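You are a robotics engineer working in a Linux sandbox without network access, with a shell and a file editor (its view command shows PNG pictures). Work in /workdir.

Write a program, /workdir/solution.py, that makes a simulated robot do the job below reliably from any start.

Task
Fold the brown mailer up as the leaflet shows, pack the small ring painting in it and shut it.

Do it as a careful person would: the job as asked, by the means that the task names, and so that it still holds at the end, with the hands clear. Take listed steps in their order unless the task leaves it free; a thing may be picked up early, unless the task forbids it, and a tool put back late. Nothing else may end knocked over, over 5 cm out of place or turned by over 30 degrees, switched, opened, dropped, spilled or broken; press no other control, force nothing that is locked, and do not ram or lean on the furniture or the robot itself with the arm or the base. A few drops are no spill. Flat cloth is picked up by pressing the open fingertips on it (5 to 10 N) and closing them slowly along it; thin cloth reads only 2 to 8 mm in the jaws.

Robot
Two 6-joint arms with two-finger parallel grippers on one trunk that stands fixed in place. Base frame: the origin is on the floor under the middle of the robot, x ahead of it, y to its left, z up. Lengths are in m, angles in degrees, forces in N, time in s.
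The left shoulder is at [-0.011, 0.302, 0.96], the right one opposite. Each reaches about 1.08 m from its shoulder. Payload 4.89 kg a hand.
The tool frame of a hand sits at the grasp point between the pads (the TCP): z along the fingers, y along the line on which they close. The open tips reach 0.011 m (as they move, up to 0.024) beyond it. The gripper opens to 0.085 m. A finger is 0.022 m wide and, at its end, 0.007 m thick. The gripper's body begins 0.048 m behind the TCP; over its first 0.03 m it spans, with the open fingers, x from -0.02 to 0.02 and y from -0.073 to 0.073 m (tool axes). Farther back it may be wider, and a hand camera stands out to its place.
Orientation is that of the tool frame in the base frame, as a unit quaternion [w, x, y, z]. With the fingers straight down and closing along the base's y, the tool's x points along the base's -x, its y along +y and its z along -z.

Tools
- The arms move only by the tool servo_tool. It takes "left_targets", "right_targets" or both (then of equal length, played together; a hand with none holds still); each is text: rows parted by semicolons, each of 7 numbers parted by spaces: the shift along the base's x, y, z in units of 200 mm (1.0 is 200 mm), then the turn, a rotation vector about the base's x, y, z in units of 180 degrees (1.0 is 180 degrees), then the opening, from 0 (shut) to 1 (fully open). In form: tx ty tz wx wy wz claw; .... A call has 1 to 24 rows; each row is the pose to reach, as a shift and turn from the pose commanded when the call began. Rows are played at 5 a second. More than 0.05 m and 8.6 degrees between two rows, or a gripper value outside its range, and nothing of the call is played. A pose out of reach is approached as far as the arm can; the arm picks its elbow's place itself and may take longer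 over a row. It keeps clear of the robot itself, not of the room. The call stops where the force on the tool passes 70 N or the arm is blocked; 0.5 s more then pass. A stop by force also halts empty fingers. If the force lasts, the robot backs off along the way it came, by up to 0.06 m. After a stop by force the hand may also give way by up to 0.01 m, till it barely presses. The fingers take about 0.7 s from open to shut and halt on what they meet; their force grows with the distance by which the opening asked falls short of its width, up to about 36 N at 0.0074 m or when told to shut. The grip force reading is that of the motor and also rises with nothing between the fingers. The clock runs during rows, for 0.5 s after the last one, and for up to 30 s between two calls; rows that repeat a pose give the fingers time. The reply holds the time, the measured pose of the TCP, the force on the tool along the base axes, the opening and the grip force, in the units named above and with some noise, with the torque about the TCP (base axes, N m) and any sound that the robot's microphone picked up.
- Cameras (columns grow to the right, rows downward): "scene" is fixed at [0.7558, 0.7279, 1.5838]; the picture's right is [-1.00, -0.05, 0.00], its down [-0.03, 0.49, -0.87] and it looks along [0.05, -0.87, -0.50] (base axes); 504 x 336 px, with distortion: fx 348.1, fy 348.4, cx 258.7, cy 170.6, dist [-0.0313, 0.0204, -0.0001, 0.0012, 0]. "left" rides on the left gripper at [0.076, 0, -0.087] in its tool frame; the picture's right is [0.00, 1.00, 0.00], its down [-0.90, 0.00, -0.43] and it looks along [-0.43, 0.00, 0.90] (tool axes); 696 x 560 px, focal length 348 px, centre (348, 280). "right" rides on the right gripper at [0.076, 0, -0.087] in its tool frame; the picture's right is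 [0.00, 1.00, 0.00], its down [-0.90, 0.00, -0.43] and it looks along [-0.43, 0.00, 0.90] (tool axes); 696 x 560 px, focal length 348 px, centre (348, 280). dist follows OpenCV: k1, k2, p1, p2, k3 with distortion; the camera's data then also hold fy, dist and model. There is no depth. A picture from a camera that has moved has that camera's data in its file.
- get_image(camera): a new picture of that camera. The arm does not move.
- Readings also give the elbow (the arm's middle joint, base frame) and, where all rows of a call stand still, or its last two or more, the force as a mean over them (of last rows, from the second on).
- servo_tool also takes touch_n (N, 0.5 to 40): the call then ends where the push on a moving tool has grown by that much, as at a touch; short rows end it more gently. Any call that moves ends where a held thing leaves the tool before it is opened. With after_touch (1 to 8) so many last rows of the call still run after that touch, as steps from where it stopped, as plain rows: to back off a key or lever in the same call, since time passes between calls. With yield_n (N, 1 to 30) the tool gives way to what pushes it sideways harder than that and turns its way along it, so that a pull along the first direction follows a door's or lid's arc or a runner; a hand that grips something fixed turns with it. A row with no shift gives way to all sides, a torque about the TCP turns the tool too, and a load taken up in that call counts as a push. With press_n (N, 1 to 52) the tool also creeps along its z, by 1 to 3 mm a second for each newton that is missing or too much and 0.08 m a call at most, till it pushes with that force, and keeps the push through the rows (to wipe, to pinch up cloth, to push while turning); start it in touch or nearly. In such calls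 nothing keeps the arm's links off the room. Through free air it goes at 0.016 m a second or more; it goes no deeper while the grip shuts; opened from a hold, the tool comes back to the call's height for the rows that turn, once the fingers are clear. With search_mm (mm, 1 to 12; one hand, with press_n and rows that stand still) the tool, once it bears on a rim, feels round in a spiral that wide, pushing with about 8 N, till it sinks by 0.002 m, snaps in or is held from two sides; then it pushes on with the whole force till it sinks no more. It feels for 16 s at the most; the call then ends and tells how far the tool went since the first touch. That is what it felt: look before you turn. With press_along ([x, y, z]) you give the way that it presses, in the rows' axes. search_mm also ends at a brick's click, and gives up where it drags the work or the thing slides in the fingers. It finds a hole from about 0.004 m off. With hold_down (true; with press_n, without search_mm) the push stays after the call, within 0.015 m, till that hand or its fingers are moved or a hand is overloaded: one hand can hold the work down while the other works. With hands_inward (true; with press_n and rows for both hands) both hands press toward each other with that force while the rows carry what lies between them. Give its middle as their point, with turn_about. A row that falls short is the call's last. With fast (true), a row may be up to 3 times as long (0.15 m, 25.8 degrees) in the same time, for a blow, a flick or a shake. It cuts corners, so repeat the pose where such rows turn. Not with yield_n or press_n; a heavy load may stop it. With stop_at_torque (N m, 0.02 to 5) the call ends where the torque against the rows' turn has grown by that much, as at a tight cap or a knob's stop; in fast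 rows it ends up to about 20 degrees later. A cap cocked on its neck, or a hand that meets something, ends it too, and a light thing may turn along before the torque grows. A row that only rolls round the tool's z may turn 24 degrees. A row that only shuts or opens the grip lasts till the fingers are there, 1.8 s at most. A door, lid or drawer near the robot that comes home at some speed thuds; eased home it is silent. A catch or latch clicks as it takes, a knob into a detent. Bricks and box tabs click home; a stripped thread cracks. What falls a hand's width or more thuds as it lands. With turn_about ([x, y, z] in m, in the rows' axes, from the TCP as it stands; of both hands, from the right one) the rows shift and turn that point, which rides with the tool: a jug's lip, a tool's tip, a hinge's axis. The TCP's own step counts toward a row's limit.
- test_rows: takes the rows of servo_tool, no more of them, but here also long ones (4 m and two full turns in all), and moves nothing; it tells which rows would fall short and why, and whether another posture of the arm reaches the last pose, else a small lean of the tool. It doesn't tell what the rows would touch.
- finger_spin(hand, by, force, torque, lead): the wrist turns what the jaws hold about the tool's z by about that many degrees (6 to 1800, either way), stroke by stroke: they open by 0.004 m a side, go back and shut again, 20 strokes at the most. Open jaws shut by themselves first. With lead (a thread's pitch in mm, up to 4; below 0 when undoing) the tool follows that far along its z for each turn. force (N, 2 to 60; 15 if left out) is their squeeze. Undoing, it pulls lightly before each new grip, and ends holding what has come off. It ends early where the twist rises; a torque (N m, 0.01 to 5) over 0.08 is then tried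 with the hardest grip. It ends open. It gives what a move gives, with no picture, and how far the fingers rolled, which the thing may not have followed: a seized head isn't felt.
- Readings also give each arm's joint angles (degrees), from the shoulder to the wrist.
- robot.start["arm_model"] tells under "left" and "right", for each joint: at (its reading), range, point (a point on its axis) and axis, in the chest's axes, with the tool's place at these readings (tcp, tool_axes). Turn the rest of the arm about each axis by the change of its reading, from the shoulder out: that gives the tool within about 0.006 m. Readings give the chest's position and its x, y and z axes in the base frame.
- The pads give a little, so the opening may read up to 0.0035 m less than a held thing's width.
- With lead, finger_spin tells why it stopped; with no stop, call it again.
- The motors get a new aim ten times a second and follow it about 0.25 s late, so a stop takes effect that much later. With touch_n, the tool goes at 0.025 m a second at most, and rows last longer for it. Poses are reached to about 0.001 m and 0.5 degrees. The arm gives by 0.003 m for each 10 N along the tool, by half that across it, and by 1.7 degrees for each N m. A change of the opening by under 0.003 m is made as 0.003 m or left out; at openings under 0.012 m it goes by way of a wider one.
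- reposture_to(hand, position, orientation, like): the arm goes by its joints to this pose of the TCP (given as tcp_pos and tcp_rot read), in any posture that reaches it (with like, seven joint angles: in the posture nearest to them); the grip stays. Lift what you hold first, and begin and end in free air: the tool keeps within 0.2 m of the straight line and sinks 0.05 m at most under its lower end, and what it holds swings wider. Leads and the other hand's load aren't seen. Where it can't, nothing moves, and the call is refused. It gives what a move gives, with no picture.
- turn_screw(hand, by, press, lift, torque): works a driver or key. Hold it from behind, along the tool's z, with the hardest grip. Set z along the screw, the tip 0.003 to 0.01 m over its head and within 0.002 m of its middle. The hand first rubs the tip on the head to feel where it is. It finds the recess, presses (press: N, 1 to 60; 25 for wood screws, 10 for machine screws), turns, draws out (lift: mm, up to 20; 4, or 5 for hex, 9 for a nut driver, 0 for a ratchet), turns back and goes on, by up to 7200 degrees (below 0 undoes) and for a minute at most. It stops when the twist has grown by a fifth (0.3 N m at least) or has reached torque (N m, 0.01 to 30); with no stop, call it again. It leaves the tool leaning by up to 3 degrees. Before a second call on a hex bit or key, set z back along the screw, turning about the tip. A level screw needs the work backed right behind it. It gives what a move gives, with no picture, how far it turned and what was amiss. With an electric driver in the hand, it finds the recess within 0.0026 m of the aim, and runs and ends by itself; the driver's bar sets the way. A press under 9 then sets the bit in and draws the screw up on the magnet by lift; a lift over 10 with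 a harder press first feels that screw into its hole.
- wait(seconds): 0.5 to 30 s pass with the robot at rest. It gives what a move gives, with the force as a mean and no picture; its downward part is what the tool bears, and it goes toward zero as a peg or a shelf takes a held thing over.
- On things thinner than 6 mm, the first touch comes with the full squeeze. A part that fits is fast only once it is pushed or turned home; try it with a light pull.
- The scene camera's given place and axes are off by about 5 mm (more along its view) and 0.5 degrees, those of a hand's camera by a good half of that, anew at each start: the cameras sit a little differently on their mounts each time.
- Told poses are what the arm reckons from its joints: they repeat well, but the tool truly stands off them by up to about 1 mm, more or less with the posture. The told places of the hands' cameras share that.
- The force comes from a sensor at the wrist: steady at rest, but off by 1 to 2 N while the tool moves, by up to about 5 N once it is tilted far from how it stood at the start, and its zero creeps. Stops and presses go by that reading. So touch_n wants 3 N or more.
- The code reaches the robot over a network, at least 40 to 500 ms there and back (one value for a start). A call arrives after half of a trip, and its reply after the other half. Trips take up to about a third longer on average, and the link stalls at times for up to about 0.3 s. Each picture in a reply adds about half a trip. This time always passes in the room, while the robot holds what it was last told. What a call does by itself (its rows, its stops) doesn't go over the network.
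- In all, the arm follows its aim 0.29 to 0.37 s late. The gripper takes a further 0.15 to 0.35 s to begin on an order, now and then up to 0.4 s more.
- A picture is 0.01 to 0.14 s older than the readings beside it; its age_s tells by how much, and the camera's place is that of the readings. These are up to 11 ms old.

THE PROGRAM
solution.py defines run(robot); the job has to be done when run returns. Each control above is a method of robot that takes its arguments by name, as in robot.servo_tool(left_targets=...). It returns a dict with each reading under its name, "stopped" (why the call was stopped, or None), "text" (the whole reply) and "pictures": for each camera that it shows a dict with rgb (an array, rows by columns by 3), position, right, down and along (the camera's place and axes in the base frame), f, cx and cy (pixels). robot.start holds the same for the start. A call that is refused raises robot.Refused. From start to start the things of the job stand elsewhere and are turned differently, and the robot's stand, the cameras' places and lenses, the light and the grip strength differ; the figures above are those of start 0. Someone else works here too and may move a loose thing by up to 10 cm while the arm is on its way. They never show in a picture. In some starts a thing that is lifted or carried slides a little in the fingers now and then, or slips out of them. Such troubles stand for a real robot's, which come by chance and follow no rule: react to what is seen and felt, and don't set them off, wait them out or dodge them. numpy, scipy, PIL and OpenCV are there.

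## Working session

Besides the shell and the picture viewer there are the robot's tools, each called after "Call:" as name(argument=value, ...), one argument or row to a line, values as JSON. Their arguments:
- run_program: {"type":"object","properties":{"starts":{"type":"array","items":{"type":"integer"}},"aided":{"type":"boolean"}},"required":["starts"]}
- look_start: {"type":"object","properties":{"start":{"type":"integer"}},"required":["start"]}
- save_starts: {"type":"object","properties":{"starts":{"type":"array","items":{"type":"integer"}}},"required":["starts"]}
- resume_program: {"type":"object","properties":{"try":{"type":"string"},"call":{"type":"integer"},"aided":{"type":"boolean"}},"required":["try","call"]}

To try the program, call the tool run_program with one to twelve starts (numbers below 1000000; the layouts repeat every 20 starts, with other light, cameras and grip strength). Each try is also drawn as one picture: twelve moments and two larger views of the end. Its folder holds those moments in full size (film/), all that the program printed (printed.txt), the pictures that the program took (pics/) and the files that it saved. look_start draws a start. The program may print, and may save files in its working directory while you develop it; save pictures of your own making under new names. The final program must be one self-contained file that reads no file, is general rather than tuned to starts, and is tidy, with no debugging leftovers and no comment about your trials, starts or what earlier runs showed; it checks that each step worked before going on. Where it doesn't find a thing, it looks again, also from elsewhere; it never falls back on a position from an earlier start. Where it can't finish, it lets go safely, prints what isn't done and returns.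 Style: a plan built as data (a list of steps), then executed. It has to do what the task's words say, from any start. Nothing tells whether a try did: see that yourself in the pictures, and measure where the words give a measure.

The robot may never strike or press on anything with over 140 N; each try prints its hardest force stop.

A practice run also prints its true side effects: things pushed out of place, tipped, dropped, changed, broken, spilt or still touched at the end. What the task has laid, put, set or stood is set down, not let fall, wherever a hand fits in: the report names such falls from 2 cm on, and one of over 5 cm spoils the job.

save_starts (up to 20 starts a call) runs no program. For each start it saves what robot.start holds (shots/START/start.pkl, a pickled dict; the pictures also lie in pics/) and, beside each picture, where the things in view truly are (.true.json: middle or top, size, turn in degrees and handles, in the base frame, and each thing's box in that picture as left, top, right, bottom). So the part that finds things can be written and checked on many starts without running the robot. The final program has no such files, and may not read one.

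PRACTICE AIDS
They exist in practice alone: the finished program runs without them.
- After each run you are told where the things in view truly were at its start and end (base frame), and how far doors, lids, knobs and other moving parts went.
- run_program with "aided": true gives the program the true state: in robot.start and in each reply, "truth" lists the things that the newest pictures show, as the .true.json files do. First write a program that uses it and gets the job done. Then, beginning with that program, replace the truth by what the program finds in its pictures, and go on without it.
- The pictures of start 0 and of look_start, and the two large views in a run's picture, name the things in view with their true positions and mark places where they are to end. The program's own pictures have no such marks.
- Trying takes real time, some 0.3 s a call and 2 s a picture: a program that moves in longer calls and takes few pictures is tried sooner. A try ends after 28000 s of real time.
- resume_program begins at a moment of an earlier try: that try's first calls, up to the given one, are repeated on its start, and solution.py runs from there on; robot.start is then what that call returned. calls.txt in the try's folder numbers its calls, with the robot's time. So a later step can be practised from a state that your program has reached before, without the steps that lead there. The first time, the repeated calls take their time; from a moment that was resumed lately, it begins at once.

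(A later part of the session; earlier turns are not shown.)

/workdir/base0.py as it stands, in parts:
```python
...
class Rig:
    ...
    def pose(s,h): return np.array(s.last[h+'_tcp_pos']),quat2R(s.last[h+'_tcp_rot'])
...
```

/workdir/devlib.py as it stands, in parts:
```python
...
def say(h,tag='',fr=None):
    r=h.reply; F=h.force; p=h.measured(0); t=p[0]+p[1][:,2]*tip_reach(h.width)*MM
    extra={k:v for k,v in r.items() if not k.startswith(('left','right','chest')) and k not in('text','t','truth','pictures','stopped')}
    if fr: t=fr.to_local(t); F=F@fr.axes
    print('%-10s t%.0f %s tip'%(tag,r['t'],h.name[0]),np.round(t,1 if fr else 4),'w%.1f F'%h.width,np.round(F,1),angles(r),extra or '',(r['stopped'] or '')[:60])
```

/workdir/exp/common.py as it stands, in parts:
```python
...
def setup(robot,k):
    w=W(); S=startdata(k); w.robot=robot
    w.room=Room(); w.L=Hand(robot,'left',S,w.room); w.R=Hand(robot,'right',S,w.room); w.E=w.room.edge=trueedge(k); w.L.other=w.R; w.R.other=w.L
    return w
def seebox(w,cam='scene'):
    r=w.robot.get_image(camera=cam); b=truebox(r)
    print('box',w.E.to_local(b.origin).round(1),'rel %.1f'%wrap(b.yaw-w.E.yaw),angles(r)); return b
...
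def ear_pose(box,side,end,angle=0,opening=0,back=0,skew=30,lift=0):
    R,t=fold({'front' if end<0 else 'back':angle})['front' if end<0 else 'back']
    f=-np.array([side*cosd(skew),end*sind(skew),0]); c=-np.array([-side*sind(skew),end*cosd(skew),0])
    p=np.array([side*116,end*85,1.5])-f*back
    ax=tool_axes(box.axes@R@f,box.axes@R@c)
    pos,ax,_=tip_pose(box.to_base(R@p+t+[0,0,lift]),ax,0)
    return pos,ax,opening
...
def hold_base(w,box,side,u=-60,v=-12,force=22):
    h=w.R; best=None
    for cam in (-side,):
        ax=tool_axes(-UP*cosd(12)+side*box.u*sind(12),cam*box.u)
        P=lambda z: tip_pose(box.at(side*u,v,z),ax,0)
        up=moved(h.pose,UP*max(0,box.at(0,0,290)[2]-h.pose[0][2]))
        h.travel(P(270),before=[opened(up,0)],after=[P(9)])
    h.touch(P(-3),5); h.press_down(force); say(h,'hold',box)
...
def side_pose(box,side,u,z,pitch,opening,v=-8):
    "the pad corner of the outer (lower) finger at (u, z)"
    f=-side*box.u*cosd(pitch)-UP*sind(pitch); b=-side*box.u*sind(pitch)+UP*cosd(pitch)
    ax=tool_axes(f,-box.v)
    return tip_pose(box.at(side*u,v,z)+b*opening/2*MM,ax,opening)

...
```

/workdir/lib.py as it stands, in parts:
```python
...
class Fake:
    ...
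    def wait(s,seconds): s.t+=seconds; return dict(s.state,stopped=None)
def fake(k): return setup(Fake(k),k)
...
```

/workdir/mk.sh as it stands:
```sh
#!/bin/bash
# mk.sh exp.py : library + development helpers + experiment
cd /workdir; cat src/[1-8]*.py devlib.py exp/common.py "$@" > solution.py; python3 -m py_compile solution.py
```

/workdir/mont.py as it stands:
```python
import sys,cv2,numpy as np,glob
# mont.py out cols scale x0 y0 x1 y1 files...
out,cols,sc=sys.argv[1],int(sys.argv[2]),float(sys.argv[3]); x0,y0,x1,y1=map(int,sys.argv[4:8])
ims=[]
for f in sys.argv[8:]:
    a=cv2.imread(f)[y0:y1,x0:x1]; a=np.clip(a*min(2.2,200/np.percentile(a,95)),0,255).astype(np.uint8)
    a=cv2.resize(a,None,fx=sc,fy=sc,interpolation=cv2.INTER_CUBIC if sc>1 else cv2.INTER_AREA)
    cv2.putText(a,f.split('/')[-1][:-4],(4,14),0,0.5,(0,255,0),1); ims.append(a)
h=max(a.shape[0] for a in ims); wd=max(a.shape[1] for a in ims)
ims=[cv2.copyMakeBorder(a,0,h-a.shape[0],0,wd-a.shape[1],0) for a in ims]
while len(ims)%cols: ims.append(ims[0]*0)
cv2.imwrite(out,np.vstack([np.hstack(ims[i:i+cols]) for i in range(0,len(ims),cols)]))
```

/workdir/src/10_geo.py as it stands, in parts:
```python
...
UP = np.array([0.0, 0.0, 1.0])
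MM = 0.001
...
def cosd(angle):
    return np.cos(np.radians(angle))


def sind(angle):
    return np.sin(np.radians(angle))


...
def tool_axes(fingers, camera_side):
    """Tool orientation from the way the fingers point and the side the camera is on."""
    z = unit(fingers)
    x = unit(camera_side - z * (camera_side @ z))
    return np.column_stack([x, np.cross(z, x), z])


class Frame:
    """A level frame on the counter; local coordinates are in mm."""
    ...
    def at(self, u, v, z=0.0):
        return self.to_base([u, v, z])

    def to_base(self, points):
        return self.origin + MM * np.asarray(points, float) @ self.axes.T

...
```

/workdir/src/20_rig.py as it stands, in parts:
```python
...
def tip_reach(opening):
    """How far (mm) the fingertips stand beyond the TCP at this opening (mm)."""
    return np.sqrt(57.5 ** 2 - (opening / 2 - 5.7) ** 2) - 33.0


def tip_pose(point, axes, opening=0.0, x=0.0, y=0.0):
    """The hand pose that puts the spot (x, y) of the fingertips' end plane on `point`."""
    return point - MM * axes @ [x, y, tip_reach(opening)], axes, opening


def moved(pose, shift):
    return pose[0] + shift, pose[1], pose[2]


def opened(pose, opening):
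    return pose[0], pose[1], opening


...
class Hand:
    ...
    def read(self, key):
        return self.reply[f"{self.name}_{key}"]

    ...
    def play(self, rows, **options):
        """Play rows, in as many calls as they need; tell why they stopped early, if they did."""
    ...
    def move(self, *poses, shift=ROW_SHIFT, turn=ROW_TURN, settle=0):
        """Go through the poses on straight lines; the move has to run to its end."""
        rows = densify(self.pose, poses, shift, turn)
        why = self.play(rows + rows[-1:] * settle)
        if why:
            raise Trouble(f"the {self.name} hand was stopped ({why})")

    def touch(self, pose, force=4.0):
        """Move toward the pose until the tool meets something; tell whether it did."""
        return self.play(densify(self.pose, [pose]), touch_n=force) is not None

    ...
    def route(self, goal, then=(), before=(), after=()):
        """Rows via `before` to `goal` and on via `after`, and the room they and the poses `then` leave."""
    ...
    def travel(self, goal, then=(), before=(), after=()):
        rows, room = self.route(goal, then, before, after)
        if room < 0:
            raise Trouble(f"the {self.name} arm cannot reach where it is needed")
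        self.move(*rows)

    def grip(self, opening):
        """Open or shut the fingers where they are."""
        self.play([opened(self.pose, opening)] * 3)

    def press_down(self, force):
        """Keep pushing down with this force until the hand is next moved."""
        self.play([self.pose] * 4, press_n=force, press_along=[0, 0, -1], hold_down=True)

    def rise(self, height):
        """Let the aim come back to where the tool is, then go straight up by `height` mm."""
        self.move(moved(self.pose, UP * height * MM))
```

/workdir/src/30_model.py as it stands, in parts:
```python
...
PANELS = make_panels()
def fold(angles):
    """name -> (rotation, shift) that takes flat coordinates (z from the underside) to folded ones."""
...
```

```bash
cd /workdir; tail -15 runs/022_start2/calls.txt; ./py mont.py v/m1.png 3 0.8 0 0 696 560 runs/022_start2/pics/*.png
```

```text
61 137.7 s servo_tool
62 139.9 s servo_tool
63 140.1 s get_image
64 142.2 s servo_tool
65 142.4 s get_image
66 144.6 s servo_tool
67 144.8 s get_image
68 147.2 s servo_tool
69 147.4 s get_image
70 149.7 s servo_tool
71 151.2 s servo_tool
72 151.4 s get_image
73 153.9 s servo_tool
74 155.2 s servo_tool
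75 155.4 s get_image
```

View /workdir/v/m1.png

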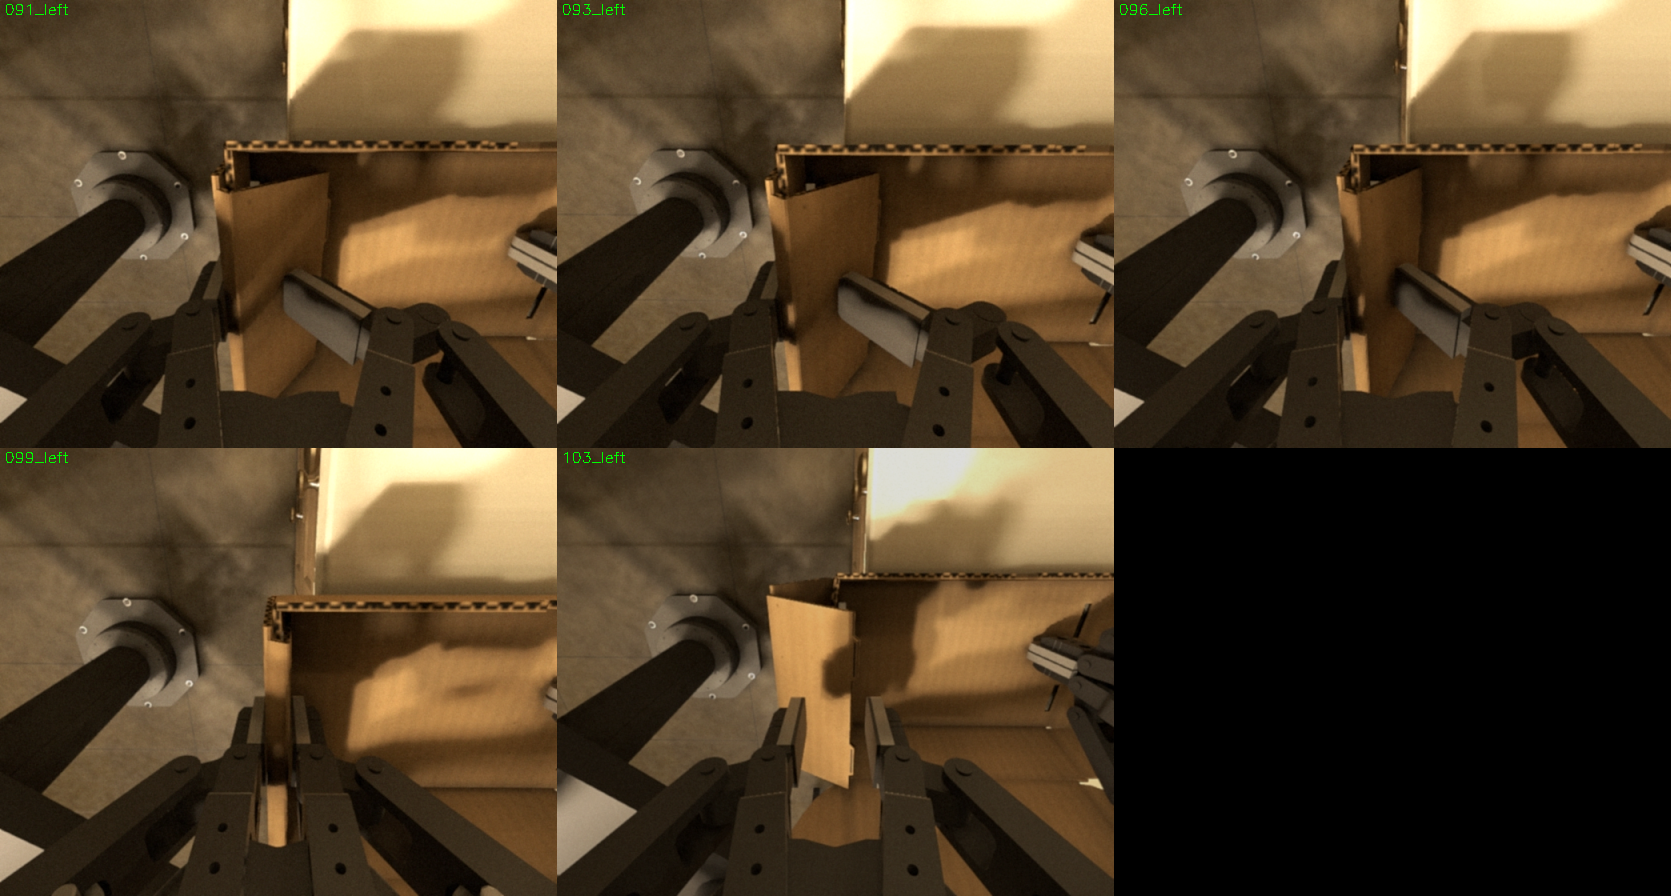

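```bash
cd /workdir; cat > exp/e17.py <<'E'
def run(robot):
    w=setup(robot,2); E=w.E; L=w.L; side=1
    L.pose=opened(L.pose,9)
    box=seebox(w,'left'); S=lambda *a,**k: side_pose(box,side,*a,**k)
    say(L,'start',box)
    L.play([opened(L.pose,5)]*3); say(L,'tight',box); print(L.read('grip_force'))
    for i in range(5):
        L.play([moved(L.pose,-UP*2*MM)]*2); say(L,'down',box); print({k:v for k,v in L.reply.items() if 'sound' in k or 'heard' in k}, L.read('grip_force'))
        seebox(w,'left')
    print(L.reply['text'])
    L.grip(30); say(L,'opened',box); L.rise(70); seebox(w,'left')
E
./mk.sh exp/e17.py
```

```text
(no output)
```

Call:
resume_program(
  try="022_start2",
  call=71,
  aided=true,
)

```text
start 2: the program ran to its end; ended at 167 s after 15 calls; force stops 0; side effects: art box is still touched; picture: runs/023_start2/film.png
truly, at the start (base frame, m): brown mailer middle [0.745, -0.301, 0.913], turned -132.0 degrees; small ring painting middle [0.99, -0.064, 0.967], turned -8.0 degrees; brown mailer inside top [0.748, -0.304, 0.914], turned -132.0 degrees; brown mailer right front ear middle [0.602, -0.329, 0.913], turned to -0.0 degrees (shut 90.0, open 0.0); brown mailer right inner wall middle [0.625, -0.434, 0.913], turned to 0.0 degrees (shut 90.0, open 0.0); brown mailer right wall top middle [0.645, -0.412, 0.913], turned to -0.0 degrees (shut 90.0, open 0.0); brown mailer right outer wall middle [0.665, -0.39, 0.913], turned to -0.0 degrees (shut 90.0, open 0.0)
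truly, at the end (base frame, m): brown mailer middle [0.692, -0.219, 0.912], turned 135.0 degrees; brown mailer inside top [0.689, -0.222, 0.914], turned 135.0 degrees; brown mailer right inner wall middle [0.619, -0.147, 0.972], turned to 70.5 degrees (shut 90.0, open 0.0); brown mailer left outer wall middle [0.777, -0.304, 0.913], turned to 0.8 degrees (shut 90.0, open 0.0); brown mailer right wall top middle [0.602, -0.13, 0.958], turned to 33.0 degrees (shut 90.0, open 0.0); brown mailer left front ear middle [0.822, -0.255, 0.937], turned to -1.0 degrees (shut 90.0, open 0.0); brown mailer right front ear middle [0.653, -0.125, 0.941], turned to 80.4 degrees (shut 90.0, open 0.0); brown mailer right outer wall middle [0.614, -0.142, 0.933], turned to 51.6 degrees (shut 90.0, open 0.0); brown mailer right back ear middle [0.598, -0.181, 0.942], turned to 81.0 degrees (shut 90.0, open 0.0); brown mailer front wall middle [0.738, -0.173, 0.938], turned to 81.4 degrees (shut 90.0, open 0.0); brown mailer left wall top middle [0.798, -0.325, 0.913], turned to 0.2 degrees (shut 90.0, open 0.0); brown mailer right lid wing middle [0.563, -0.206, 1.026], turned to 0.3 degrees (shut 90.0, open 0.0); brown mailer left back ear middle [0.728, -0.349, 0.937], turned to -1.0 degrees (shut 90.0, open 0.0); brown mailer back wall middle [0.646, -0.266, 0.939], turned to 79.8 degrees (shut 90.0, open 0.0); brown mailer left inner wall middle [0.819, -0.346, 0.914], turned to 0.1 degrees (shut 90.0, open 0.0); brown mailer lid middle [0.635, -0.277, 1.024], turned to 0.0 degrees (shut 90.0, open 0.0)
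truly, parts that move: brown mailer right front ear turns from 90 (shut) to 0 (open) degrees: -0 at the start, -0 to 92.5 on the way, 80.4 at the end; brown mailer right inner wall turns from 90 (shut) to 0 (open) degrees: 0 at the start, 0 to 119.9 on the way, 70.5 at the end; brown mailer right wall top turns from 90 (shut) to 0 (open) degrees: -0 at the start, -0 to 61.3 on the way, 33 at the end; brown mailer right outer wall turns from 90 (shut) to 0 (open) degrees: -0 at the start, -0 to 90.5 on the way, 51.6 at the end; brown mailer right back ear turns from 90 (shut) to 0 (open) degrees: 91 at the start, 81 to 92.5 on the way, 81 at the end; brown mailer left outer wall turns from 90 (shut) to 0 (open) degrees: 0.9 at the start, 0.8 to 0.9 on the way, 0.8 at the end; brown mailer left front ear turns from 90 (shut) to 0 (open) degrees: -1 at the start, -1 to -1 on the way, -1 at the end; brown mailer front wall turns from 90 (shut) to 0 (open) degrees: 78.7 at the start, 78.7 to 82.7 on the way, 81.4 at the end
8.4 17.7] w9.2 F [ 2.3  1.3 12.9] back 83, front 83, R back ear 90, R front ear 90, R inner 119, R outer 90, R top 60 ([0.692, -0.219, 0.912], 135.0, 0)  
{} 11.3
box [-2.6 96.7  0. ] rel -89.4 back 83, front 83, R back ear 90, R front ear 90, R inner 119, R outer 90, R top 60 ([0.692, -0.219, 0.912], 135.0, 0)
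down       t158 l tip [90.3 -8.4 17.5] w9.2 F [ 2.8  1.1 16.3] back 83, front 83, R back ear 90, R front ear 90, R inner 119, R outer 90, R top 61 ([0.692, -0.219, 0.912], 135.0, 0)  
{} 10.5
box [-2.8 96.8  0. ] rel -89.4 back 83, front 83, R back ear 90, R front ear 90, R inner 119, R outer 90, R top 61 ([0.692, -0.219, 0.912], 135.0, 0)
down       t160 l tip [90.1 -8.5 15.9] w9.2 F [ 1.2 -0.5 17. ] back 83, front 83, R back ear 90, R front ear 90, R inner 118, R outer 90, R top 61 ([0.692, -0.219, 0.912], 135.0, 0)  
{} 11.3
box [-2.8 96.8  0. ] rel -89.4 back 83, front 83, R back ear 90, R front ear 90, R inner 118, R outer 90, R top 61 ([0.692, -0.219, 0.912], 135.0, 0)
down       t162 l tip [90.2 -8.5 13.7] w9.2 F [ 2.5  0.9 17.1] back 83, front 83, R back ear 90, R front ear 90, R inner 118, R outer 90, R top 61 ([0.692, -0.219, 0.912], 135.0, 0)  
{} 11.6
box [-2.8 96.8  0. ] rel -89.4 back 83, front 83, R back ear 90, R front ear 90, R inner 118, R outer 90, R top 61 ([0.692, -0.219, 0.912], 135.0, 0)
t: 161.5
left_tcp_pos: [0.634, -0.1498, 0.9492]
left_tcp_rot: [0.0, 0.923, 0.385, 0.002]
left_ft_force: [-2.4, 1.1, 17.1]
left_wrist_torque: [0.12, 0.13, 0.02]
left_gripper_width: 0.0092
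left_grip_force: 11.6
left_joint angles: [35.3, 47.0, 0.0, 51.6, 98.7, 90.1, -99.4]
left_elbow: [0.3102, 0.235, 1.25]
right_tcp_pos: [0.7468, -0.257, 0.9388]
right_tcp_rot: [-0.043, 0.919, -0.381, -0.092]
right_ft_force: [-0.5, -0.8, 21.5]
right_still pressing with: 22
right_wrist_torque: [0.14, -0.06, 0.0]
right_gripper_width: 0.0
right_grip_force: 14.6
right_joint angles: [-0.6, 35.5, 0.0, 71.9, 99.3, 81.5, -136.2]
right_elbow: [0.307, -0.4149, 1.3061]
left joints allow a turn about the tool's z of: [70.0, -270.0]
chest position: [-0.0007, 0.0004, 0.9599]
chest axes: [[1.0, 0.0, 0.001], [0.0, 1.0, -0.0003], [-0.001, 0.0003, 1.0]]
opened     t165 l tip [90.5 -8.4 14.8] w30.7 F [-1.3 -0.2  1.6] back 83, front 83, R back ear 89, R front ear 89, R inner 111, R outer 89, R top 54 ([0.692, -0.219, 0.912], 135.0, 0)  
box [-2.8 96.8  0. ] rel -89.4 back 80, front 81, R back ear 81, R front ear 80, R inner 70, R outer 52, R top 33 ([0.692, -0.219, 0.912], 135.0, 0)
```

```bash
cd /workdir; cat > exp/e18.py <<'E'
def run(robot):
    w=setup(robot,2); E=w.E; L=w.L; side=1
    L.pose=opened(L.pose,0)
    goal=Frame(E.at(0,91),E.yaw-90); box=seebox(w)
    hold_base(w,box,side,u=-180,v=0)
    box=goal
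    L.move(*[ear_pose(box,side,-1,a,lift=1.5*sind(min(a,90))) for a in np.linspace(0,126,17)]); say(L,'126',box)
    for a in (133,140,145,150,155,160):
        L.move(ear_pose(box,side,-1,a,lift=0.5),settle=2); say(L,'at %d'%a,box); print(L.read('wrist_torque')@box.axes)
    seebox(w,'left'); seebox(w)
    robot.wait(seconds=5)
    L.move(*[ear_pose(box,side,-1,a,lift=1.0) for a in np.linspace(160,92,10)[1:]]); say(L,'back',box)
    L.grip(25); say(L,'open',box)
    L.move(ear_pose(box,side,-1,92,25,back=60)); say(L,'out',box)
E
./mk.sh exp/e18.py
```

```text
(no output)
```

Call:
resume_program(
  try="021_start2",
  call=22,
  aided=true,
)

```text
start 2: the program crashed; ended at 43 s after 1 calls; force stops 0; side effects: art box right front ear is still touched; picture: runs/024_start2/film.png
truly, at the start (base frame, m): brown mailer middle [0.745, -0.301, 0.913], turned -132.0 degrees; small ring painting middle [0.99, -0.064, 0.967], turned -8.0 degrees; brown mailer inside top [0.748, -0.304, 0.914], turned -132.0 degrees; brown mailer right front ear middle [0.602, -0.329, 0.913], turned to -0.0 degrees (shut 90.0, open 0.0); brown mailer right inner wall middle [0.625, -0.434, 0.913], turned to 0.0 degrees (shut 90.0, open 0.0); brown mailer right wall top middle [0.645, -0.412, 0.913], turned to -0.0 degrees (shut 90.0, open 0.0); brown mailer right outer wall middle [0.665, -0.39, 0.913], turned to -0.0 degrees (shut 90.0, open 0.0)
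truly, at the end (base frame, m): brown mailer middle [0.687, -0.217, 0.913], turned 135.0 degrees; small ring painting middle [0.99, -0.064, 0.967], turned -8.0 degrees; brown mailer inside top [0.685, -0.22, 0.914], turned 135.0 degrees; brown mailer right front ear middle [0.667, -0.073, 0.913], turned to 0.3 degrees (shut 90.0, open 0.0); brown mailer right wall top middle [0.582, -0.111, 0.913], turned to -0.0 degrees (shut 90.0, open 0.0); brown mailer right outer wall middle [0.603, -0.132, 0.913], turned to 0.0 degrees (shut 90.0, open 0.0); brown mailer right inner wall middle [0.561, -0.09, 0.913], turned to -0.0 degrees (shut 90.0, open 0.0); brown mailer front wall middle [0.75, -0.156, 0.913], turned to -0.0 degrees (shut 90.0, open 0.0); brown mailer right back ear middle [0.543, -0.196, 0.913], turned to 0.2 degrees (shut 90.0, open 0.0); brown mailer back wall middle [0.625, -0.28, 0.913], turned to -0.0 degrees (shut 90.0, open 0.0); brown mailer tuck flap middle [0.505, -0.399, 0.913], turned to 0.0 degrees (shut 90.0, open 0.0); brown mailer right lid wing middle [0.491, -0.27, 0.913], turned to 0.3 degrees (shut 90.0, open 0.0); brown mailer left front ear middle [0.831, -0.239, 0.913], turned to 0.1 degrees (shut 90.0, open 0.0); brown mailer lid middle [0.564, -0.34, 0.913], turned to 0.0 degrees (shut 90.0, open 0.0); brown mailer left outer wall middle [0.772, -0.303, 0.913], turned to 0.0 degrees (shut 90.0, open 0.0); brown mailer left lid wing middle [0.634, -0.414, 0.913], turned to 0.0 degrees (shut 90.0, open 0.0)
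truly, parts that move: brown mailer right front ear turns from 90 (shut) to 0 (open) degrees: -0 at the start, -0.3 to 0.3 on the way, 0.3 at the end; brown mailer right inner wall turns from 90 (shut) to 0 (open) degrees: 0 at the start, 0 to 0 on the way, -0 at the end; brown mailer right wall top turns from 90 (shut) to 0 (open) degrees: -0 at the start, -0 to -0 on the way, -0 at the end; brown mailer right outer wall turns from 90 (shut) to 0 (open) degrees: -0 at the start, -0 to -0 on the way, 0 at the end; brown mailer front wall turns from 90 (shut) to 0 (open) degrees: 0 at the start, 0 to 0 on the way, -0 at the end; brown mailer right back ear turns from 90 (shut) to 0 (open) degrees: 0.2 at the start, 0.2 to 0.2 on the way, 0.2 at the end; brown mailer back wall turns from 90 (shut) to 0 (open) degrees: -0 at the start, -0 to -0 on the way, -0 at the end; brown mailer tuck flap turns from 90 (shut) to 0 (open) degrees: 0 at the start, 0 to 0 on the way, 0 at the end
box [-0.7 92.   0. ] rel -89.7  ([0.687, -0.217, 0.913], 135.0, 0)
Traceback (most recent call last):
  File "solution.py", line 501, in run
    hold_base(w,box,side,u=-180,v=0)
    ~~~~~~~~~^^^^^^^^^^^^^^^^^^^^^^^
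  File "solution.py", line 454, in hold_base
    h.travel(P(270),before=[opened(up,0)],after=[P(9)])
    ~~~~~~~~^^^^^^^^^^^^^^^^^^^^^^^^^^^^^^^^^^^^^^^^^^^
  File "solution.py", line 307, in travel
    raise Trouble(f"the {self.name} arm cannot reach where it is needed")
<run_path>.Trouble: the right arm cannot reach where it is needed
```

```bash
cd /workdir; cat lib.py exp/dry.py; cat >> exp/common.py <<'E'
def hold_any(w,box,spot,leans,cams,force=22,high=200):
    h=w.R; best=(None,-1e9)
    up=opened(moved(h.pose,UP*max(0,box.at(0,0,high)[2]-h.pose[0][2])),0)
    for lean in leans:
        for cam in cams:
            ax=tool_axes(-UP+lean,cam); P=lambda z: tip_pose(box.at(*spot,z),ax,0)
            rows,room=h.route(P(high),before=[up],after=[P(9)])
            print('room',room)
            if room>best[1]: best=(rows,room,ax)
            if room>8: break
        if room>8: break
    h.move(*best[0]); h.touch(tip_pose(box.at(*spot,-3),best[2],0),5); h.press_down(force); say(h,'hold',box)
E
sed -i 's/hold_base(w,box,side,u=-180,v=0)/hold_any(w,box,(-180,0),[0*UP,0.2*box.v],[-box.u,box.v,-box.v])/' exp/e18.py; ./mk.sh exp/e18.py
```

```text
import glob
for _f in sorted(glob.glob('/workdir/src/[1-8]*.py'))+['/workdir/devlib.py','/workdir/exp/common.py']: exec(compile(open(_f).read(),_f,'exec'))
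class Fake:
    "kinematics only"
    class Refused(Exception): pass
    def __init__(s,k):
        s.start=startdata(k); s.t=0; s.state=dict(s.start); s.calls=0
        s.arms={n:Arm(s.start['arm_model'][n],np.array(s.start['chest position'])) for n in ('left','right')}
        s.j={n:np.array(s.start[n+'_joint angles'])[s.arms[n].used] for n in s.arms}
    def servo_tool(s,**kw):
        r={k:v for k,v in s.state.items() if k.startswith(('left_','right_','chest'))}; r['stopped']=None; s.calls+=1
        for n,a in s.arms.items():
            if n+'_targets' not in kw: continue
            p0,R0,_,_=a.forward(s.j[n]); rows=[[float(x) for x in t.split()] for t in kw[n+'_targets'].split(';')]
            assert len(rows)<=24
            if 'touch_n' in kw: rows[-1]=[x*0.5 for x in rows[-1][:6]]+rows[-1][6:]; r['stopped']='touch'
            for x in rows:
                j=a.solve(s.j[n],(p0+0.2*np.array(x[:3]),from_rotvec(np.pi*np.array(x[3:6]))@R0))
                if j is None: r[n+' hand out of reach']='fake'; break
                s.j[n]=j
            s.t+=0.2*len(rows)+0.9
            p,R,_,_=a.forward(s.j[n]); q=Rotation.from_matrix(R).as_quat()
            r[n+'_tcp_pos']=p; r[n+'_tcp_rot']=q[[3,0,1,2]]; r[n+'_gripper_width']=max(rows[-1][6]*0.085,0.003); r[n+'_joint angles']=np.insert(s.j[n],2,0)
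        r['t']=s.t; s.state=r; return r
    def wait(s,seconds): s.t+=seconds; return dict(s.state,stopped=None)
def fake(k): return setup(Fake(k),k)
def explain(h,poses,joints=None,every=1):
    j=h.joints if joints is None else joints; other=h.other.arm.body(h.other.joints)
    for i,p in enumerate(poses):
        j=h.arm.solve(j,p)
        if j is None: print('  no IK at',i); return
        b=h.arm.body(j); g=distance.cdist(b,other)/MM-BODY_RADII[:,None]-BODY_RADII
        if i%every==0: print(' ',i,h.room.edge.to_local(p[0]).round(0),j.round(0),'slack %.0f self %.0f %s room %.0f'%(h.arm.slack(j),g.min(),tuple(int(x) for x in np.unravel_index(g.argmin(),g.shape)),h.room.clearance(b[4:],BODY_RADII[4:])))
    return j
from lib import *
import sys
exec(open(sys.argv[1]).read())
f=Fake(2); w0=setup(f,2); E=w0.E
box0=Frame(E.at(2,98),E.yaw-90.4)
w0.L.travel(ear_pose(box0,1,1,82,25,back=60)); f.start=dict(f.state)
seebox=lambda *a: box0
run(f)
```

Call:
resume_program(
  try="021_start2",
  call=22,
  aided=true,
)

```text
start 2: the program ran to its end; ended at 77 s after 17 calls; force stops 0; side effects: art box left inner is still touched; picture: runs/025_start2/film.png
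truly, at the start (base frame, m): brown mailer middle [0.745, -0.301, 0.913], turned -132.0 degrees; small ring painting middle [0.99, -0.064, 0.967], turned -8.0 degrees; brown mailer inside top [0.748, -0.304, 0.914], turned -132.0 degrees; brown mailer right front ear middle [0.602, -0.329, 0.913], turned to -0.0 degrees (shut 90.0, open 0.0); brown mailer right inner wall middle [0.625, -0.434, 0.913], turned to 0.0 degrees (shut 90.0, open 0.0); brown mailer right wall top middle [0.645, -0.412, 0.913], turned to -0.0 degrees (shut 90.0, open 0.0); brown mailer right outer wall middle [0.665, -0.39, 0.913], turned to -0.0 degrees (shut 90.0, open 0.0)
truly, at the end (base frame, m): brown mailer middle [0.688, -0.219, 0.914], turned 135.0 degrees; small ring painting middle [0.99, -0.064, 0.967], turned -8.0 degrees; brown mailer left inner wall middle [0.814, -0.346, 0.912], turned to 1.7 degrees (shut 90.0, open 0.0); brown mailer left wall top middle [0.794, -0.325, 0.913], turned to 1.4 degrees (shut 90.0, open 0.0); brown mailer left outer wall middle [0.773, -0.304, 0.914], turned to -4.1 degrees (shut 90.0, open 0.0); brown mailer right front ear middle [0.65, -0.09, 0.937], turned to -0.5 degrees (shut 90.0, open 0.0); brown mailer left front ear middle [0.816, -0.255, 0.941], turned to -1.0 degrees (shut 90.0, open 0.0); brown mailer right inner wall middle [0.561, -0.093, 0.906], turned to -1.5 degrees (shut 90.0, open 0.0); brown mailer right wall top middle [0.582, -0.113, 0.909], turned to -1.5 degrees (shut 90.0, open 0.0); brown mailer left back ear middle [0.709, -0.363, 0.916], turned to 0.3 degrees (shut 90.0, open 0.0); brown mailer right outer wall middle [0.603, -0.134, 0.911], turned to -1.7 degrees (shut 90.0, open 0.0); brown mailer right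 back ear middle [0.543, -0.198, 0.912], turned to 0.2 degrees (shut 90.0, open 0.0); brown mailer front wall middle [0.733, -0.173, 0.94], turned to 82.1 degrees (shut 90.0, open 0.0); brown mailer left lid wing middle [0.635, -0.415, 0.916], turned to 0.3 degrees (shut 90.0, open 0.0); brown mailer back wall middle [0.625, -0.282, 0.914], turned to -0.1 degrees (shut 90.0, open 0.0); brown mailer lid middle [0.564, -0.343, 0.914], turned to 0.1 degrees (shut 90.0, open 0.0)
truly, parts that move: brown mailer right front ear turns from 90 (shut) to 0 (open) degrees: -0 at the start, -1 to 0.4 on the way, -0.5 at the end; brown mailer right inner wall turns from 90 (shut) to 0 (open) degrees: 0 at the start, -3.7 to 0 on the way, -1.5 at the end; brown mailer right wall top turns from 90 (shut) to 0 (open) degrees: -0 at the start, -4.4 to -0 on the way, -1.5 at the end; brown mailer right outer wall turns from 90 (shut) to 0 (open) degrees: -0 at the start, -9.7 to -0 on the way, -1.7 at the end; brown mailer front wall turns from 90 (shut) to 0 (open) degrees: 0 at the start, 0 to 138.6 on the way, 82.1 at the end; brown mailer right back ear turns from 90 (shut) to 0 (open) degrees: 0.2 at the start, 0.2 to 0.2 on the way, 0.2 at the end; brown mailer back wall turns from 90 (shut) to 0 (open) degrees: -0 at the start, -0.1 to 0.1 on the way, -0.1 at the end; brown mailer tuck flap turns from 90 (shut) to 0 (open) degrees: 0 at the start, 0 to 0 on the way, 0 at the end
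box [-0.7 92.   0. ] rel -89.7  ([0.687, -0.217, 0.913], 135.0, 0)
room 32.10260269885487
hold       t50 r tip [-180.5   -0.4    2.1] w0.0 F [ 2.1  3.2 16.5]  ([0.687, -0.217, 0.913], 135.0, 0)  
126        t54 l tip [116.7 -47.7  21.7] w3.3 F [ 0.4 -0.4 -1.4] front 125 ([0.687, -0.218, 0.913], 135.0, 0)  
at 133     t56 l tip [116.5 -45.2  19.6] w3.3 F [ 2.1 -0.4 -0.2] front 132 ([0.687, -0.218, 0.913], 135.0, 0)  
[0.1265 0.086  0.02  ]
at 140     t58 l tip [116.5 -44.   18.1] w3.7 F [ 3.7 -1.3  1.5] front 137, L front ear -3, R outer -4 ([0.687, -0.218, 0.913], 135.0, 0)  
[ 0.4231  0.131  -0.06  ]
at 145     t59 l tip [116.9 -43.3  17.6] w5.6 F [ 5.3 -3.8  4.2] front 138, L front ear -5, L inner 2, L outer -4, R outer -6, R top -2 ([0.687, -0.218, 0.914], 135.0, 1)  
[ 0.6563  0.1542 -0.19  ]
at 150     t61 l tip [116.8 -42.2  16.6] w8.1 F [ 6.1 -3.6  6.1] front 138, L front ear -5, L inner 4, L outer -8, L top 2, R inner -2, R outer -8, R top -3 ([0.686, -0.219, 0.915], 135.0, 2)  
[ 0.8052  0.106  -0.16  ]
at 155     t62 l tip [116.9 -41.2  15.6] w10.4 F [ 7.  -4.5  9. ] front 138, L front ear -6, L inner 5, L outer -11, L top 3, R inner -3, R outer -9, R top -4 ([0.686, -0.22, 0.916], 136.0, 3)  
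[ 0.734  0.162 -0.31 ]
at 160     t64 l tip [116.6 -40.4  14.5] w13.3 F [ 5.4 -4.4 10.7] front 139, L front ear -6, L inner 7, L outer -15, L top 4, R inner -4, R outer -10, R top -4 ([0.686, -0.221, 0.917], 136.0, 4)  
[ 0.5723  0.0545 -0.16  ]
box [ 2.8 93.6  0. ] rel -88.6 front 138, L front ear -6, L inner 7, L outer -15, L top 4, R inner -4, R outer -10, R top -4 ([0.686, -0.221, 0.917], 136.0, 4)
box [ 2.8 93.6  0. ] rel -88.6 front 138, L front ear -6, L outer -15, R inner -4, R outer -10, R top -4 ([0.686, -0.221, 0.917], 136.0, 4)
back       t73 l tip [116.3 -60.1  25.6] w3.0 F [ 4.4  1.2 -1.6] front 92, L outer -4, R inner -2, R outer -2, R top -2 ([0.688, -0.219, 0.915], 135.0, 1)  
open       t75 l tip [115.7 -60.5  25.6] w24.8 F [ 2.1  1.3 -1.2] front 82, L outer -4, R outer -2 ([0.688, -0.219, 0.914], 135.0, 1)  
out        t76 l tip [168.1 -59.1  54.9] w24.8 F [ 0.8  1.3 -1.1] front 82, L outer -4, R outer -2 ([0.688, -0.219, 0.914], 135.0, 1)
```

```bash
cd /workdir; cat > exp/e19.py <<'E'
def run(robot):
    w=setup(robot,2); E=w.E; L=w.L; R=w.R; side=1
    L.pose=opened(L.pose,9); R.pose=opened(R.pose,0)
    box=seebox(w,'left')
    L.move(moved(L.pose,UP*1*MM))
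    R.rise(15); R.rise(80); say(R,'up',box)
    ax=R.pose[1]
    P=lambda v,z: tip_pose(box.at(-45,v,z),ax,0)
    R.move(P(-90,100),P(-90,38)); say(R,'front',box)
    for v in (-80,-77,-75,-73,-71):
        R.move(P(v,38)); say(R,'push',box)
    R.move(P(-90,38),P(-90,100)); say(R,'off',box); seebox(w,'left')
    best=None
    for cam in (box.u,-box.u,UP):
        ax=tool_axes(-box.v*cosd(40)-UP*sind(40),cam)
        P=lambda v,z: tip_pose(box.at(30,v,z),ax,0)
        rows,room=R.route(P(130,280),before=[moved(R.pose,UP*0.2)],after=[P(130,80),P(85,38)]); print(room)
        if room>0: break
    R.move(*rows); say(R,'back',box)
    for v in (76,73,71,69,67):
        R.move(P(v,38)); say(R,'push',box); print(R.reply['text'][:200] if 'click' in R.reply['text'] else '')
    seebox(w,'left')
    for i in range(3):
        L.play([moved(L.pose,-UP*2*MM)]*2); say(L,'down',box);print(L.reply['text'][:200] if 'click' in L.reply['text'] else '')
    R.move(P(100,60)); seebox(w,'left')
    L.grip(30); say(L,'opened',box); L.rise(70); seebox(w,'left')
E
./mk.sh exp/e19.py
```

```text
(no output)
```

Call:
resume_program(
  try="022_start2",
  call=71,
  aided=true,
)

```text
start 2: the program crashed; ended at 164 s after 12 calls; force stops 0; side effects: art box right side is still touched; art box right inner is still touched; picture: runs/026_start2/film.png
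truly, at the start (base frame, m): brown mailer middle [0.745, -0.301, 0.913], turned -132.0 degrees; small ring painting middle [0.99, -0.064, 0.967], turned -8.0 degrees; brown mailer inside top [0.748, -0.304, 0.914], turned -132.0 degrees; brown mailer right front ear middle [0.602, -0.329, 0.913], turned to -0.0 degrees (shut 90.0, open 0.0); brown mailer right inner wall middle [0.625, -0.434, 0.913], turned to 0.0 degrees (shut 90.0, open 0.0); brown mailer right wall top middle [0.645, -0.412, 0.913], turned to -0.0 degrees (shut 90.0, open 0.0); brown mailer right outer wall middle [0.665, -0.39, 0.913], turned to -0.0 degrees (shut 90.0, open 0.0)
truly, at the end (base frame, m): brown mailer middle [0.691, -0.22, 0.912], turned 134.0 degrees; small ring painting middle [0.99, -0.064, 0.967], turned -8.0 degrees; brown mailer inside top [0.688, -0.223, 0.914], turned 134.0 degrees; brown mailer right inner wall middle [0.63, -0.158, 0.943], turned to 118.7 degrees (shut 90.0, open 0.0); brown mailer right outer wall middle [0.626, -0.154, 0.939], turned to 90.4 degrees (shut 90.0, open 0.0); brown mailer right wall top middle [0.628, -0.156, 0.967], turned to 60.6 degrees (shut 90.0, open 0.0); brown mailer right front ear middle [0.655, -0.129, 0.941], turned to 90.0 degrees (shut 90.0, open 0.0); brown mailer right back ear middle [0.601, -0.182, 0.941], turned to 90.0 degrees (shut 90.0, open 0.0); brown mailer front wall middle [0.737, -0.175, 0.939], turned to 82.8 degrees (shut 90.0, open 0.0); brown mailer right lid wing middle [0.566, -0.201, 1.026], turned to 0.3 degrees (shut 90.0, open 0.0); brown mailer left front ear middle [0.819, -0.258, 0.937], turned to -1.0 degrees (shut 90.0, open 0.0); brown mailer back wall middle [0.645, -0.265, 0.939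], turned to 82.7 degrees (shut 90.0, open 0.0); brown mailer lid middle [0.637, -0.273, 1.025], turned to 0.0 degrees (shut 90.0, open 0.0); brown mailer left outer wall middle [0.775, -0.306, 0.913], turned to 0.8 degrees (shut 90.0, open 0.0); brown mailer left wall top middle [0.796, -0.327, 0.913], turned to 0.2 degrees (shut 90.0, open 0.0); brown mailer left back ear middle [0.726, -0.349, 0.937], turned to -1.0 degrees (shut 90.0, open 0.0)
truly, parts that move: brown mailer right front ear turns from 90 (shut) to 0 (open) degrees: -0 at the start, -0 to 90 on the way, 90 at the end; brown mailer right inner wall turns from 90 (shut) to 0 (open) degrees: 0 at the start, 0 to 119.6 on the way, 118.7 at the end; brown mailer right wall top turns from 90 (shut) to 0 (open) degrees: -0 at the start, -0 to 60.6 on the way, 60.6 at the end; brown mailer right outer wall turns from 90 (shut) to 0 (open) degrees: -0 at the start, -0 to 90.5 on the way, 90.4 at the end; brown mailer right back ear turns from 90 (shut) to 0 (open) degrees: 90 at the start, 90 to 90 on the way, 90 at the end; brown mailer left outer wall turns from 90 (shut) to 0 (open) degrees: 0.9 at the start, 0.8 to 0.9 on the way, 0.8 at the end; brown mailer left front ear turns from 90 (shut) to 0 (open) degrees: -1 at the start, -1 to -1 on the way, -1 at the end; brown mailer front wall turns from 90 (shut) to 0 (open) degrees: 82.2 at the start, 82.2 to 82.8 on the way, 82.8 at the end
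box [-2.6 96.7  0. ] rel -89.4 back 82, front 82, R back ear 90, R front ear 90, R inner 120, R outer 90, R top 58 ([0.692, -0.219, 0.912], 135.0, 0)
up         t155 r tip [-60.2 -11.6  88.5] w0.0 F [-0.8  0.9 -0.6] back 82, front 82, R back ear 90, R front ear 90, R inner 119, R outer 90, R top 59 ([0.692, -0.219, 0.913], 135.0, 1)  
front      t157 r tip [-44.5 -89.8  27.8] w0.0 F [-1.2  0.9  0.1] back 83, front 83, R back ear 90, R front ear 90, R inner 119, R outer 90, R top 59 ([0.692, -0.22, 0.913], 135.0, 1)  
push       t158 r tip [-44.5 -80.3  27.8] w0.0 F [-1.6 -1.   0.4] back 83, front 83, R back ear 90, R front ear 90, R inner 119, R outer 90, R top 60 ([0.691, -0.221, 0.913], 134.0, 1)  
push       t159 r tip [-44.6 -76.6  27.7] w0.0 F [-1.8 -0.6 -0.2] back 83, front 83, R back ear 90, R front ear 90, R inner 119, R outer 90, R top 60 ([0.689, -0.222, 0.913], 133.0, 1)  
push       t160 r tip [-44.4 -74.5  27.8] w0.0 F [-2.1 -1.2 -0.2] back 83, front 83, R back ear 90, R front ear 90, R inner 119, R outer 90, R top 60 ([0.688, -0.223, 0.913], 132.0, 1)  
push       t161 r tip [-44.8 -73.3  28. ] w0.0 F [-1.9 -0.9  0.2] back 83, front 83, R back ear 90, R front ear 90, R inner 119, R outer 90, R top 60 ([0.687, -0.223, 0.913], 131.0, 1)  
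push       t162 r tip [-44.7 -70.9  27.7] w0.0 F [-2.1 -1.1  0.1] back 83, front 83, R back ear 90, R front ear 90, R inner 119, R outer 90, R top 61 ([0.686, -0.224, 0.913], 130.0, 1)  
off        t164 r tip [-44.3 -89.4  89.1] w0.0 F [-1.2  0.6 -0.5] back 83, front 83, R back ear 90, R front ear 90, R inner 119, R outer 90, R top 61 ([0.691, -0.22, 0.912], 134.0, 0)  
box [-1.5 96.4  0. ] rel -90.4 back 83, front 83, R back ear 90, R front ear 90, R inner 119, R outer 90, R top 61 ([0.691, -0.22, 0.912], 134.0, 0)
-inf
-inf
-inf
Traceback (most recent call last):
  File "solution.py", line 527, in run
    R.move(*rows); say(R,'back',box)
    ~~~~~~^^^^^^^
TypeError: <run_path>.Hand.move() argument after * must be an iterable, not NoneType
```

```bash
cd /workdir; cat > coll.py <<'E'
from lib import *
def gboxes(w):
    t=tip_reach(w); h=w/2; k=61+12*w/85; B=[]
    for s in (1,-1):
        for nm,x,y0,y1,z0,z1 in [('tip',11,h,h+7,t-19,t),('holder',11,h,h+12.5,t-38,t-19),('kn1',15,h,h+20,t-42,t-34),('kn2',19.5,h*0.8,h+30,t-56,t-42),('kn3',19.5,h*0.5,(h+30+k)/2,-52,t-56),('kn4',19.5,0,k,-78,-52),('kn5',19.5,0,50,-95,-78)]:
            B.append((nm,np.array([-x,min(s*y0,s*y1),min(z0,z1)]),np.array([x,max(s*y0,s*y1),max(z0,z1)])))
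    B+=[('palm',np.array([-30,-30,-100]),np.array([30,30,-48])),('body',np.array([-35,-35,-220]),np.array([35,35,-95])),('cam',np.array([35,-22,-115]),np.array([94,22,-81])),('box2',np.array([-57,-20,-135]),np.array([-35,20,-95]))]
    return B
def card(angles,step=4):
    out={}
    for n,(R,t) in fold(angles).items():
        poly=np.array(PANELS[n][3],np.float32); lo,hi=poly.min(0),poly.max(0)
        g=[(u,v) for u in np.arange(lo[0],hi[0],step) for v in np.arange(lo[1],hi[1],step) if cv2.pointPolygonTest(poly,(float(u),float(v)),False)>=0]
        for a,b in zip(poly,np.roll(poly,-1,0)):
            g+=[tuple(a+(b-a)*s) for s in np.linspace(0,1,int(np.linalg.norm(b-a)/2)+2)]
        g=np.array(g); out[n]=np.c_[g,np.full(len(g),1.5)]@R.T+t
    return out
def gaps(box,pose,C,below=6,skip=()):
    res=[]
    for n,P in C.items():
        if n in skip: continue
        q=(box.to_base(P)-pose[0])@pose[1]/MM; best=(1e9,'')
        for nm,lo,hi in gboxes(pose[2]):
            d=np.maximum(lo-q,q-hi); dist=np.linalg.norm(np.maximum(d,0),axis=1)+np.minimum(d.max(1),0)-1.5
            best=min(best,(dist.min(),nm))
        if best[0]<below: res.append('%s/%s %.0f'%(n if isinstance(n,str) else n[0]+'%+d'%n[1],best[1],best[0]))
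    return res
E
cat > exp/far.py <<'E'
def far_ear_pose(box,side,end,phi,lean=15,r=44,z=17,off=0,wall=81):
    "right finger on the ear of the far side (side = that side)"
    H=np.array([90,61.5+22/np.tan(np.radians(wall))]); d=np.array([cosd(phi),-sind(phi)]); n=np.array([sind(phi),cosd(phi)])
    psi=min(phi,90) if end>0 else 0
    x=np.array([cosd(psi),-sind(psi)]); y=np.array([sind(psi),cosd(psi)])
    c=H+r*d+n*(1.5+off+11*abs(n@x)+7*abs(n@y))
    ax=tool_axes(-side*box.u*sind(lean)-UP*cosd(lean),side*x[0]*box.u+end*x[1]*box.v)
    return tip_pose(box.at(side*c[0],end*c[1],z),ax,0)
def keep_pose(box,side,u,z,opening,lean=10):
    ax=tool_axes(-side*box.u*sind(lean)-UP*cosd(lean),side*box.u)
    return tip_pose(box.at(side*u,0,z),ax,opening)
def left_hold_pose(box,side,z,u=62,lean=25):
    return tip_pose(box.at(side*u,0,z),tool_axes(-side*box.u*sind(lean)-UP*cosd(lean),-box.v),0)
E
cat > exp/t1.py <<'E'
from coll import *
exec(open('/workdir/exp/far.py').read())
for k in (2,0,11,13,16):
    w=fake(k); E=w.E; box=Frame(E.at(0,94),E.yaw-90)
    w.L.travel(left_hold_pose(box,1,120),after=[left_hold_pose(box,1,3)])
    for end in (-1,1):
        P=[far_ear_pose(box,-1,end,0,off=14)]+[far_ear_pose(box,-1,end,a) for a in np.linspace(0,145,14)]
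        rows,room=w.R.route(moved(P[0],UP*0.22),after=P); print(k,end,room)
        if k==2:
            for a,p in zip([0]+list(np.linspace(0,145,14)),P):
                print('  ',round(a),gaps(box,p,card({'front':81,'back':80,('front ear' if end<0 else 'back ear',-1):a})))
    P=[keep_pose(box,-1,92,70,44),keep_pose(box,-1,92,50,44),keep_pose(box,-1,68,44,44)]
    print(w.R.route(moved(P[0],UP*0.2),after=P)[1])
    if k==2:
        for p,a,wl in zip(P,(82,82,120),(81,81,91)): print(gaps(box,p,card({'front':wl,'back':wl,('front ear',-1):a,('back ear',-1):a})))
E
./py exp/t1.py
```

```text
2 -1 -inf
   0 ['front ear-1/kn1 4']
   0 ['front ear-1/holder -7']
   11 ['front ear-1/holder -6']
   22 ['front ear-1/holder -4']
   33 ['front ear-1/holder -3']
   45 ['front ear-1/holder -1']
   56 ['front ear-1/holder 1']
   67 ['front ear-1/tip 1']
   78 ['front ear-1/tip 1']
   89 ['front ear-1/tip 0']
   100 ['front ear-1/tip 1']
   112 ['front ear-1/tip 1']
   123 ['front ear-1/kn1 0']
   134 ['front ear-1/kn1 -1']
   145 ['front ear-1/kn1 -1']
2 1 -39.19738932512399
   0 ['back ear-1/holder 4', 'wing-1/box2 -9']
   0 ['back ear-1/holder -7', 'wing-1/box2 -7']
   11 ['back ear-1/holder -8', 'wing-1/box2 -8']
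   22 ['back ear-1/holder -6', 'wing-1/box2 -8']
   33 ['back ear-1/holder -5', 'wing-1/box2 -5']
   45 ['back ear-1/holder -3', 'wing-1/box2 -2']
   56 ['back ear-1/holder -2', 'wing-1/box2 0']
   67 ['back ear-1/holder -2', 'wing-1/box2 2']
   78 ['back ear-1/holder -1', 'wing-1/box2 4']
   89 ['back ear-1/kn1 -2', 'wing-1/box2 5']
   100 ['back ear-1/kn1 -1', 'wing-1/box2 6']
   112 ['back ear-1/kn1 -0', 'wing-1/box2 6']
   123 ['back ear-1/tip 0', 'wing-1/box2 4']
   134 ['lid/box2 3', 'back ear-1/tip 1', 'wing-1/box2 2']
   145 ['lid/box2 -1', 'back ear-1/tip 0', 'wing-1/box2 -2']
25.749518866674176
[]
['front ear-1/tip -3', 'back ear-1/tip -3']
['lid/kn4 -10', 'front ear-1/tip -4', 'back ear-1/tip -4', 'wing-1/kn4 -10']
0 -1 -inf
0 1 -39.253102477494735
26.395378341601077
11 -1 -inf
11 1 -38.87864997823269
19.011166859059387
13 -1 -inf
13 1 -38.673447011323134
17.45669870004686
16 -1 -inf
16 1 -39.66023749496799
24.72780628476964
```

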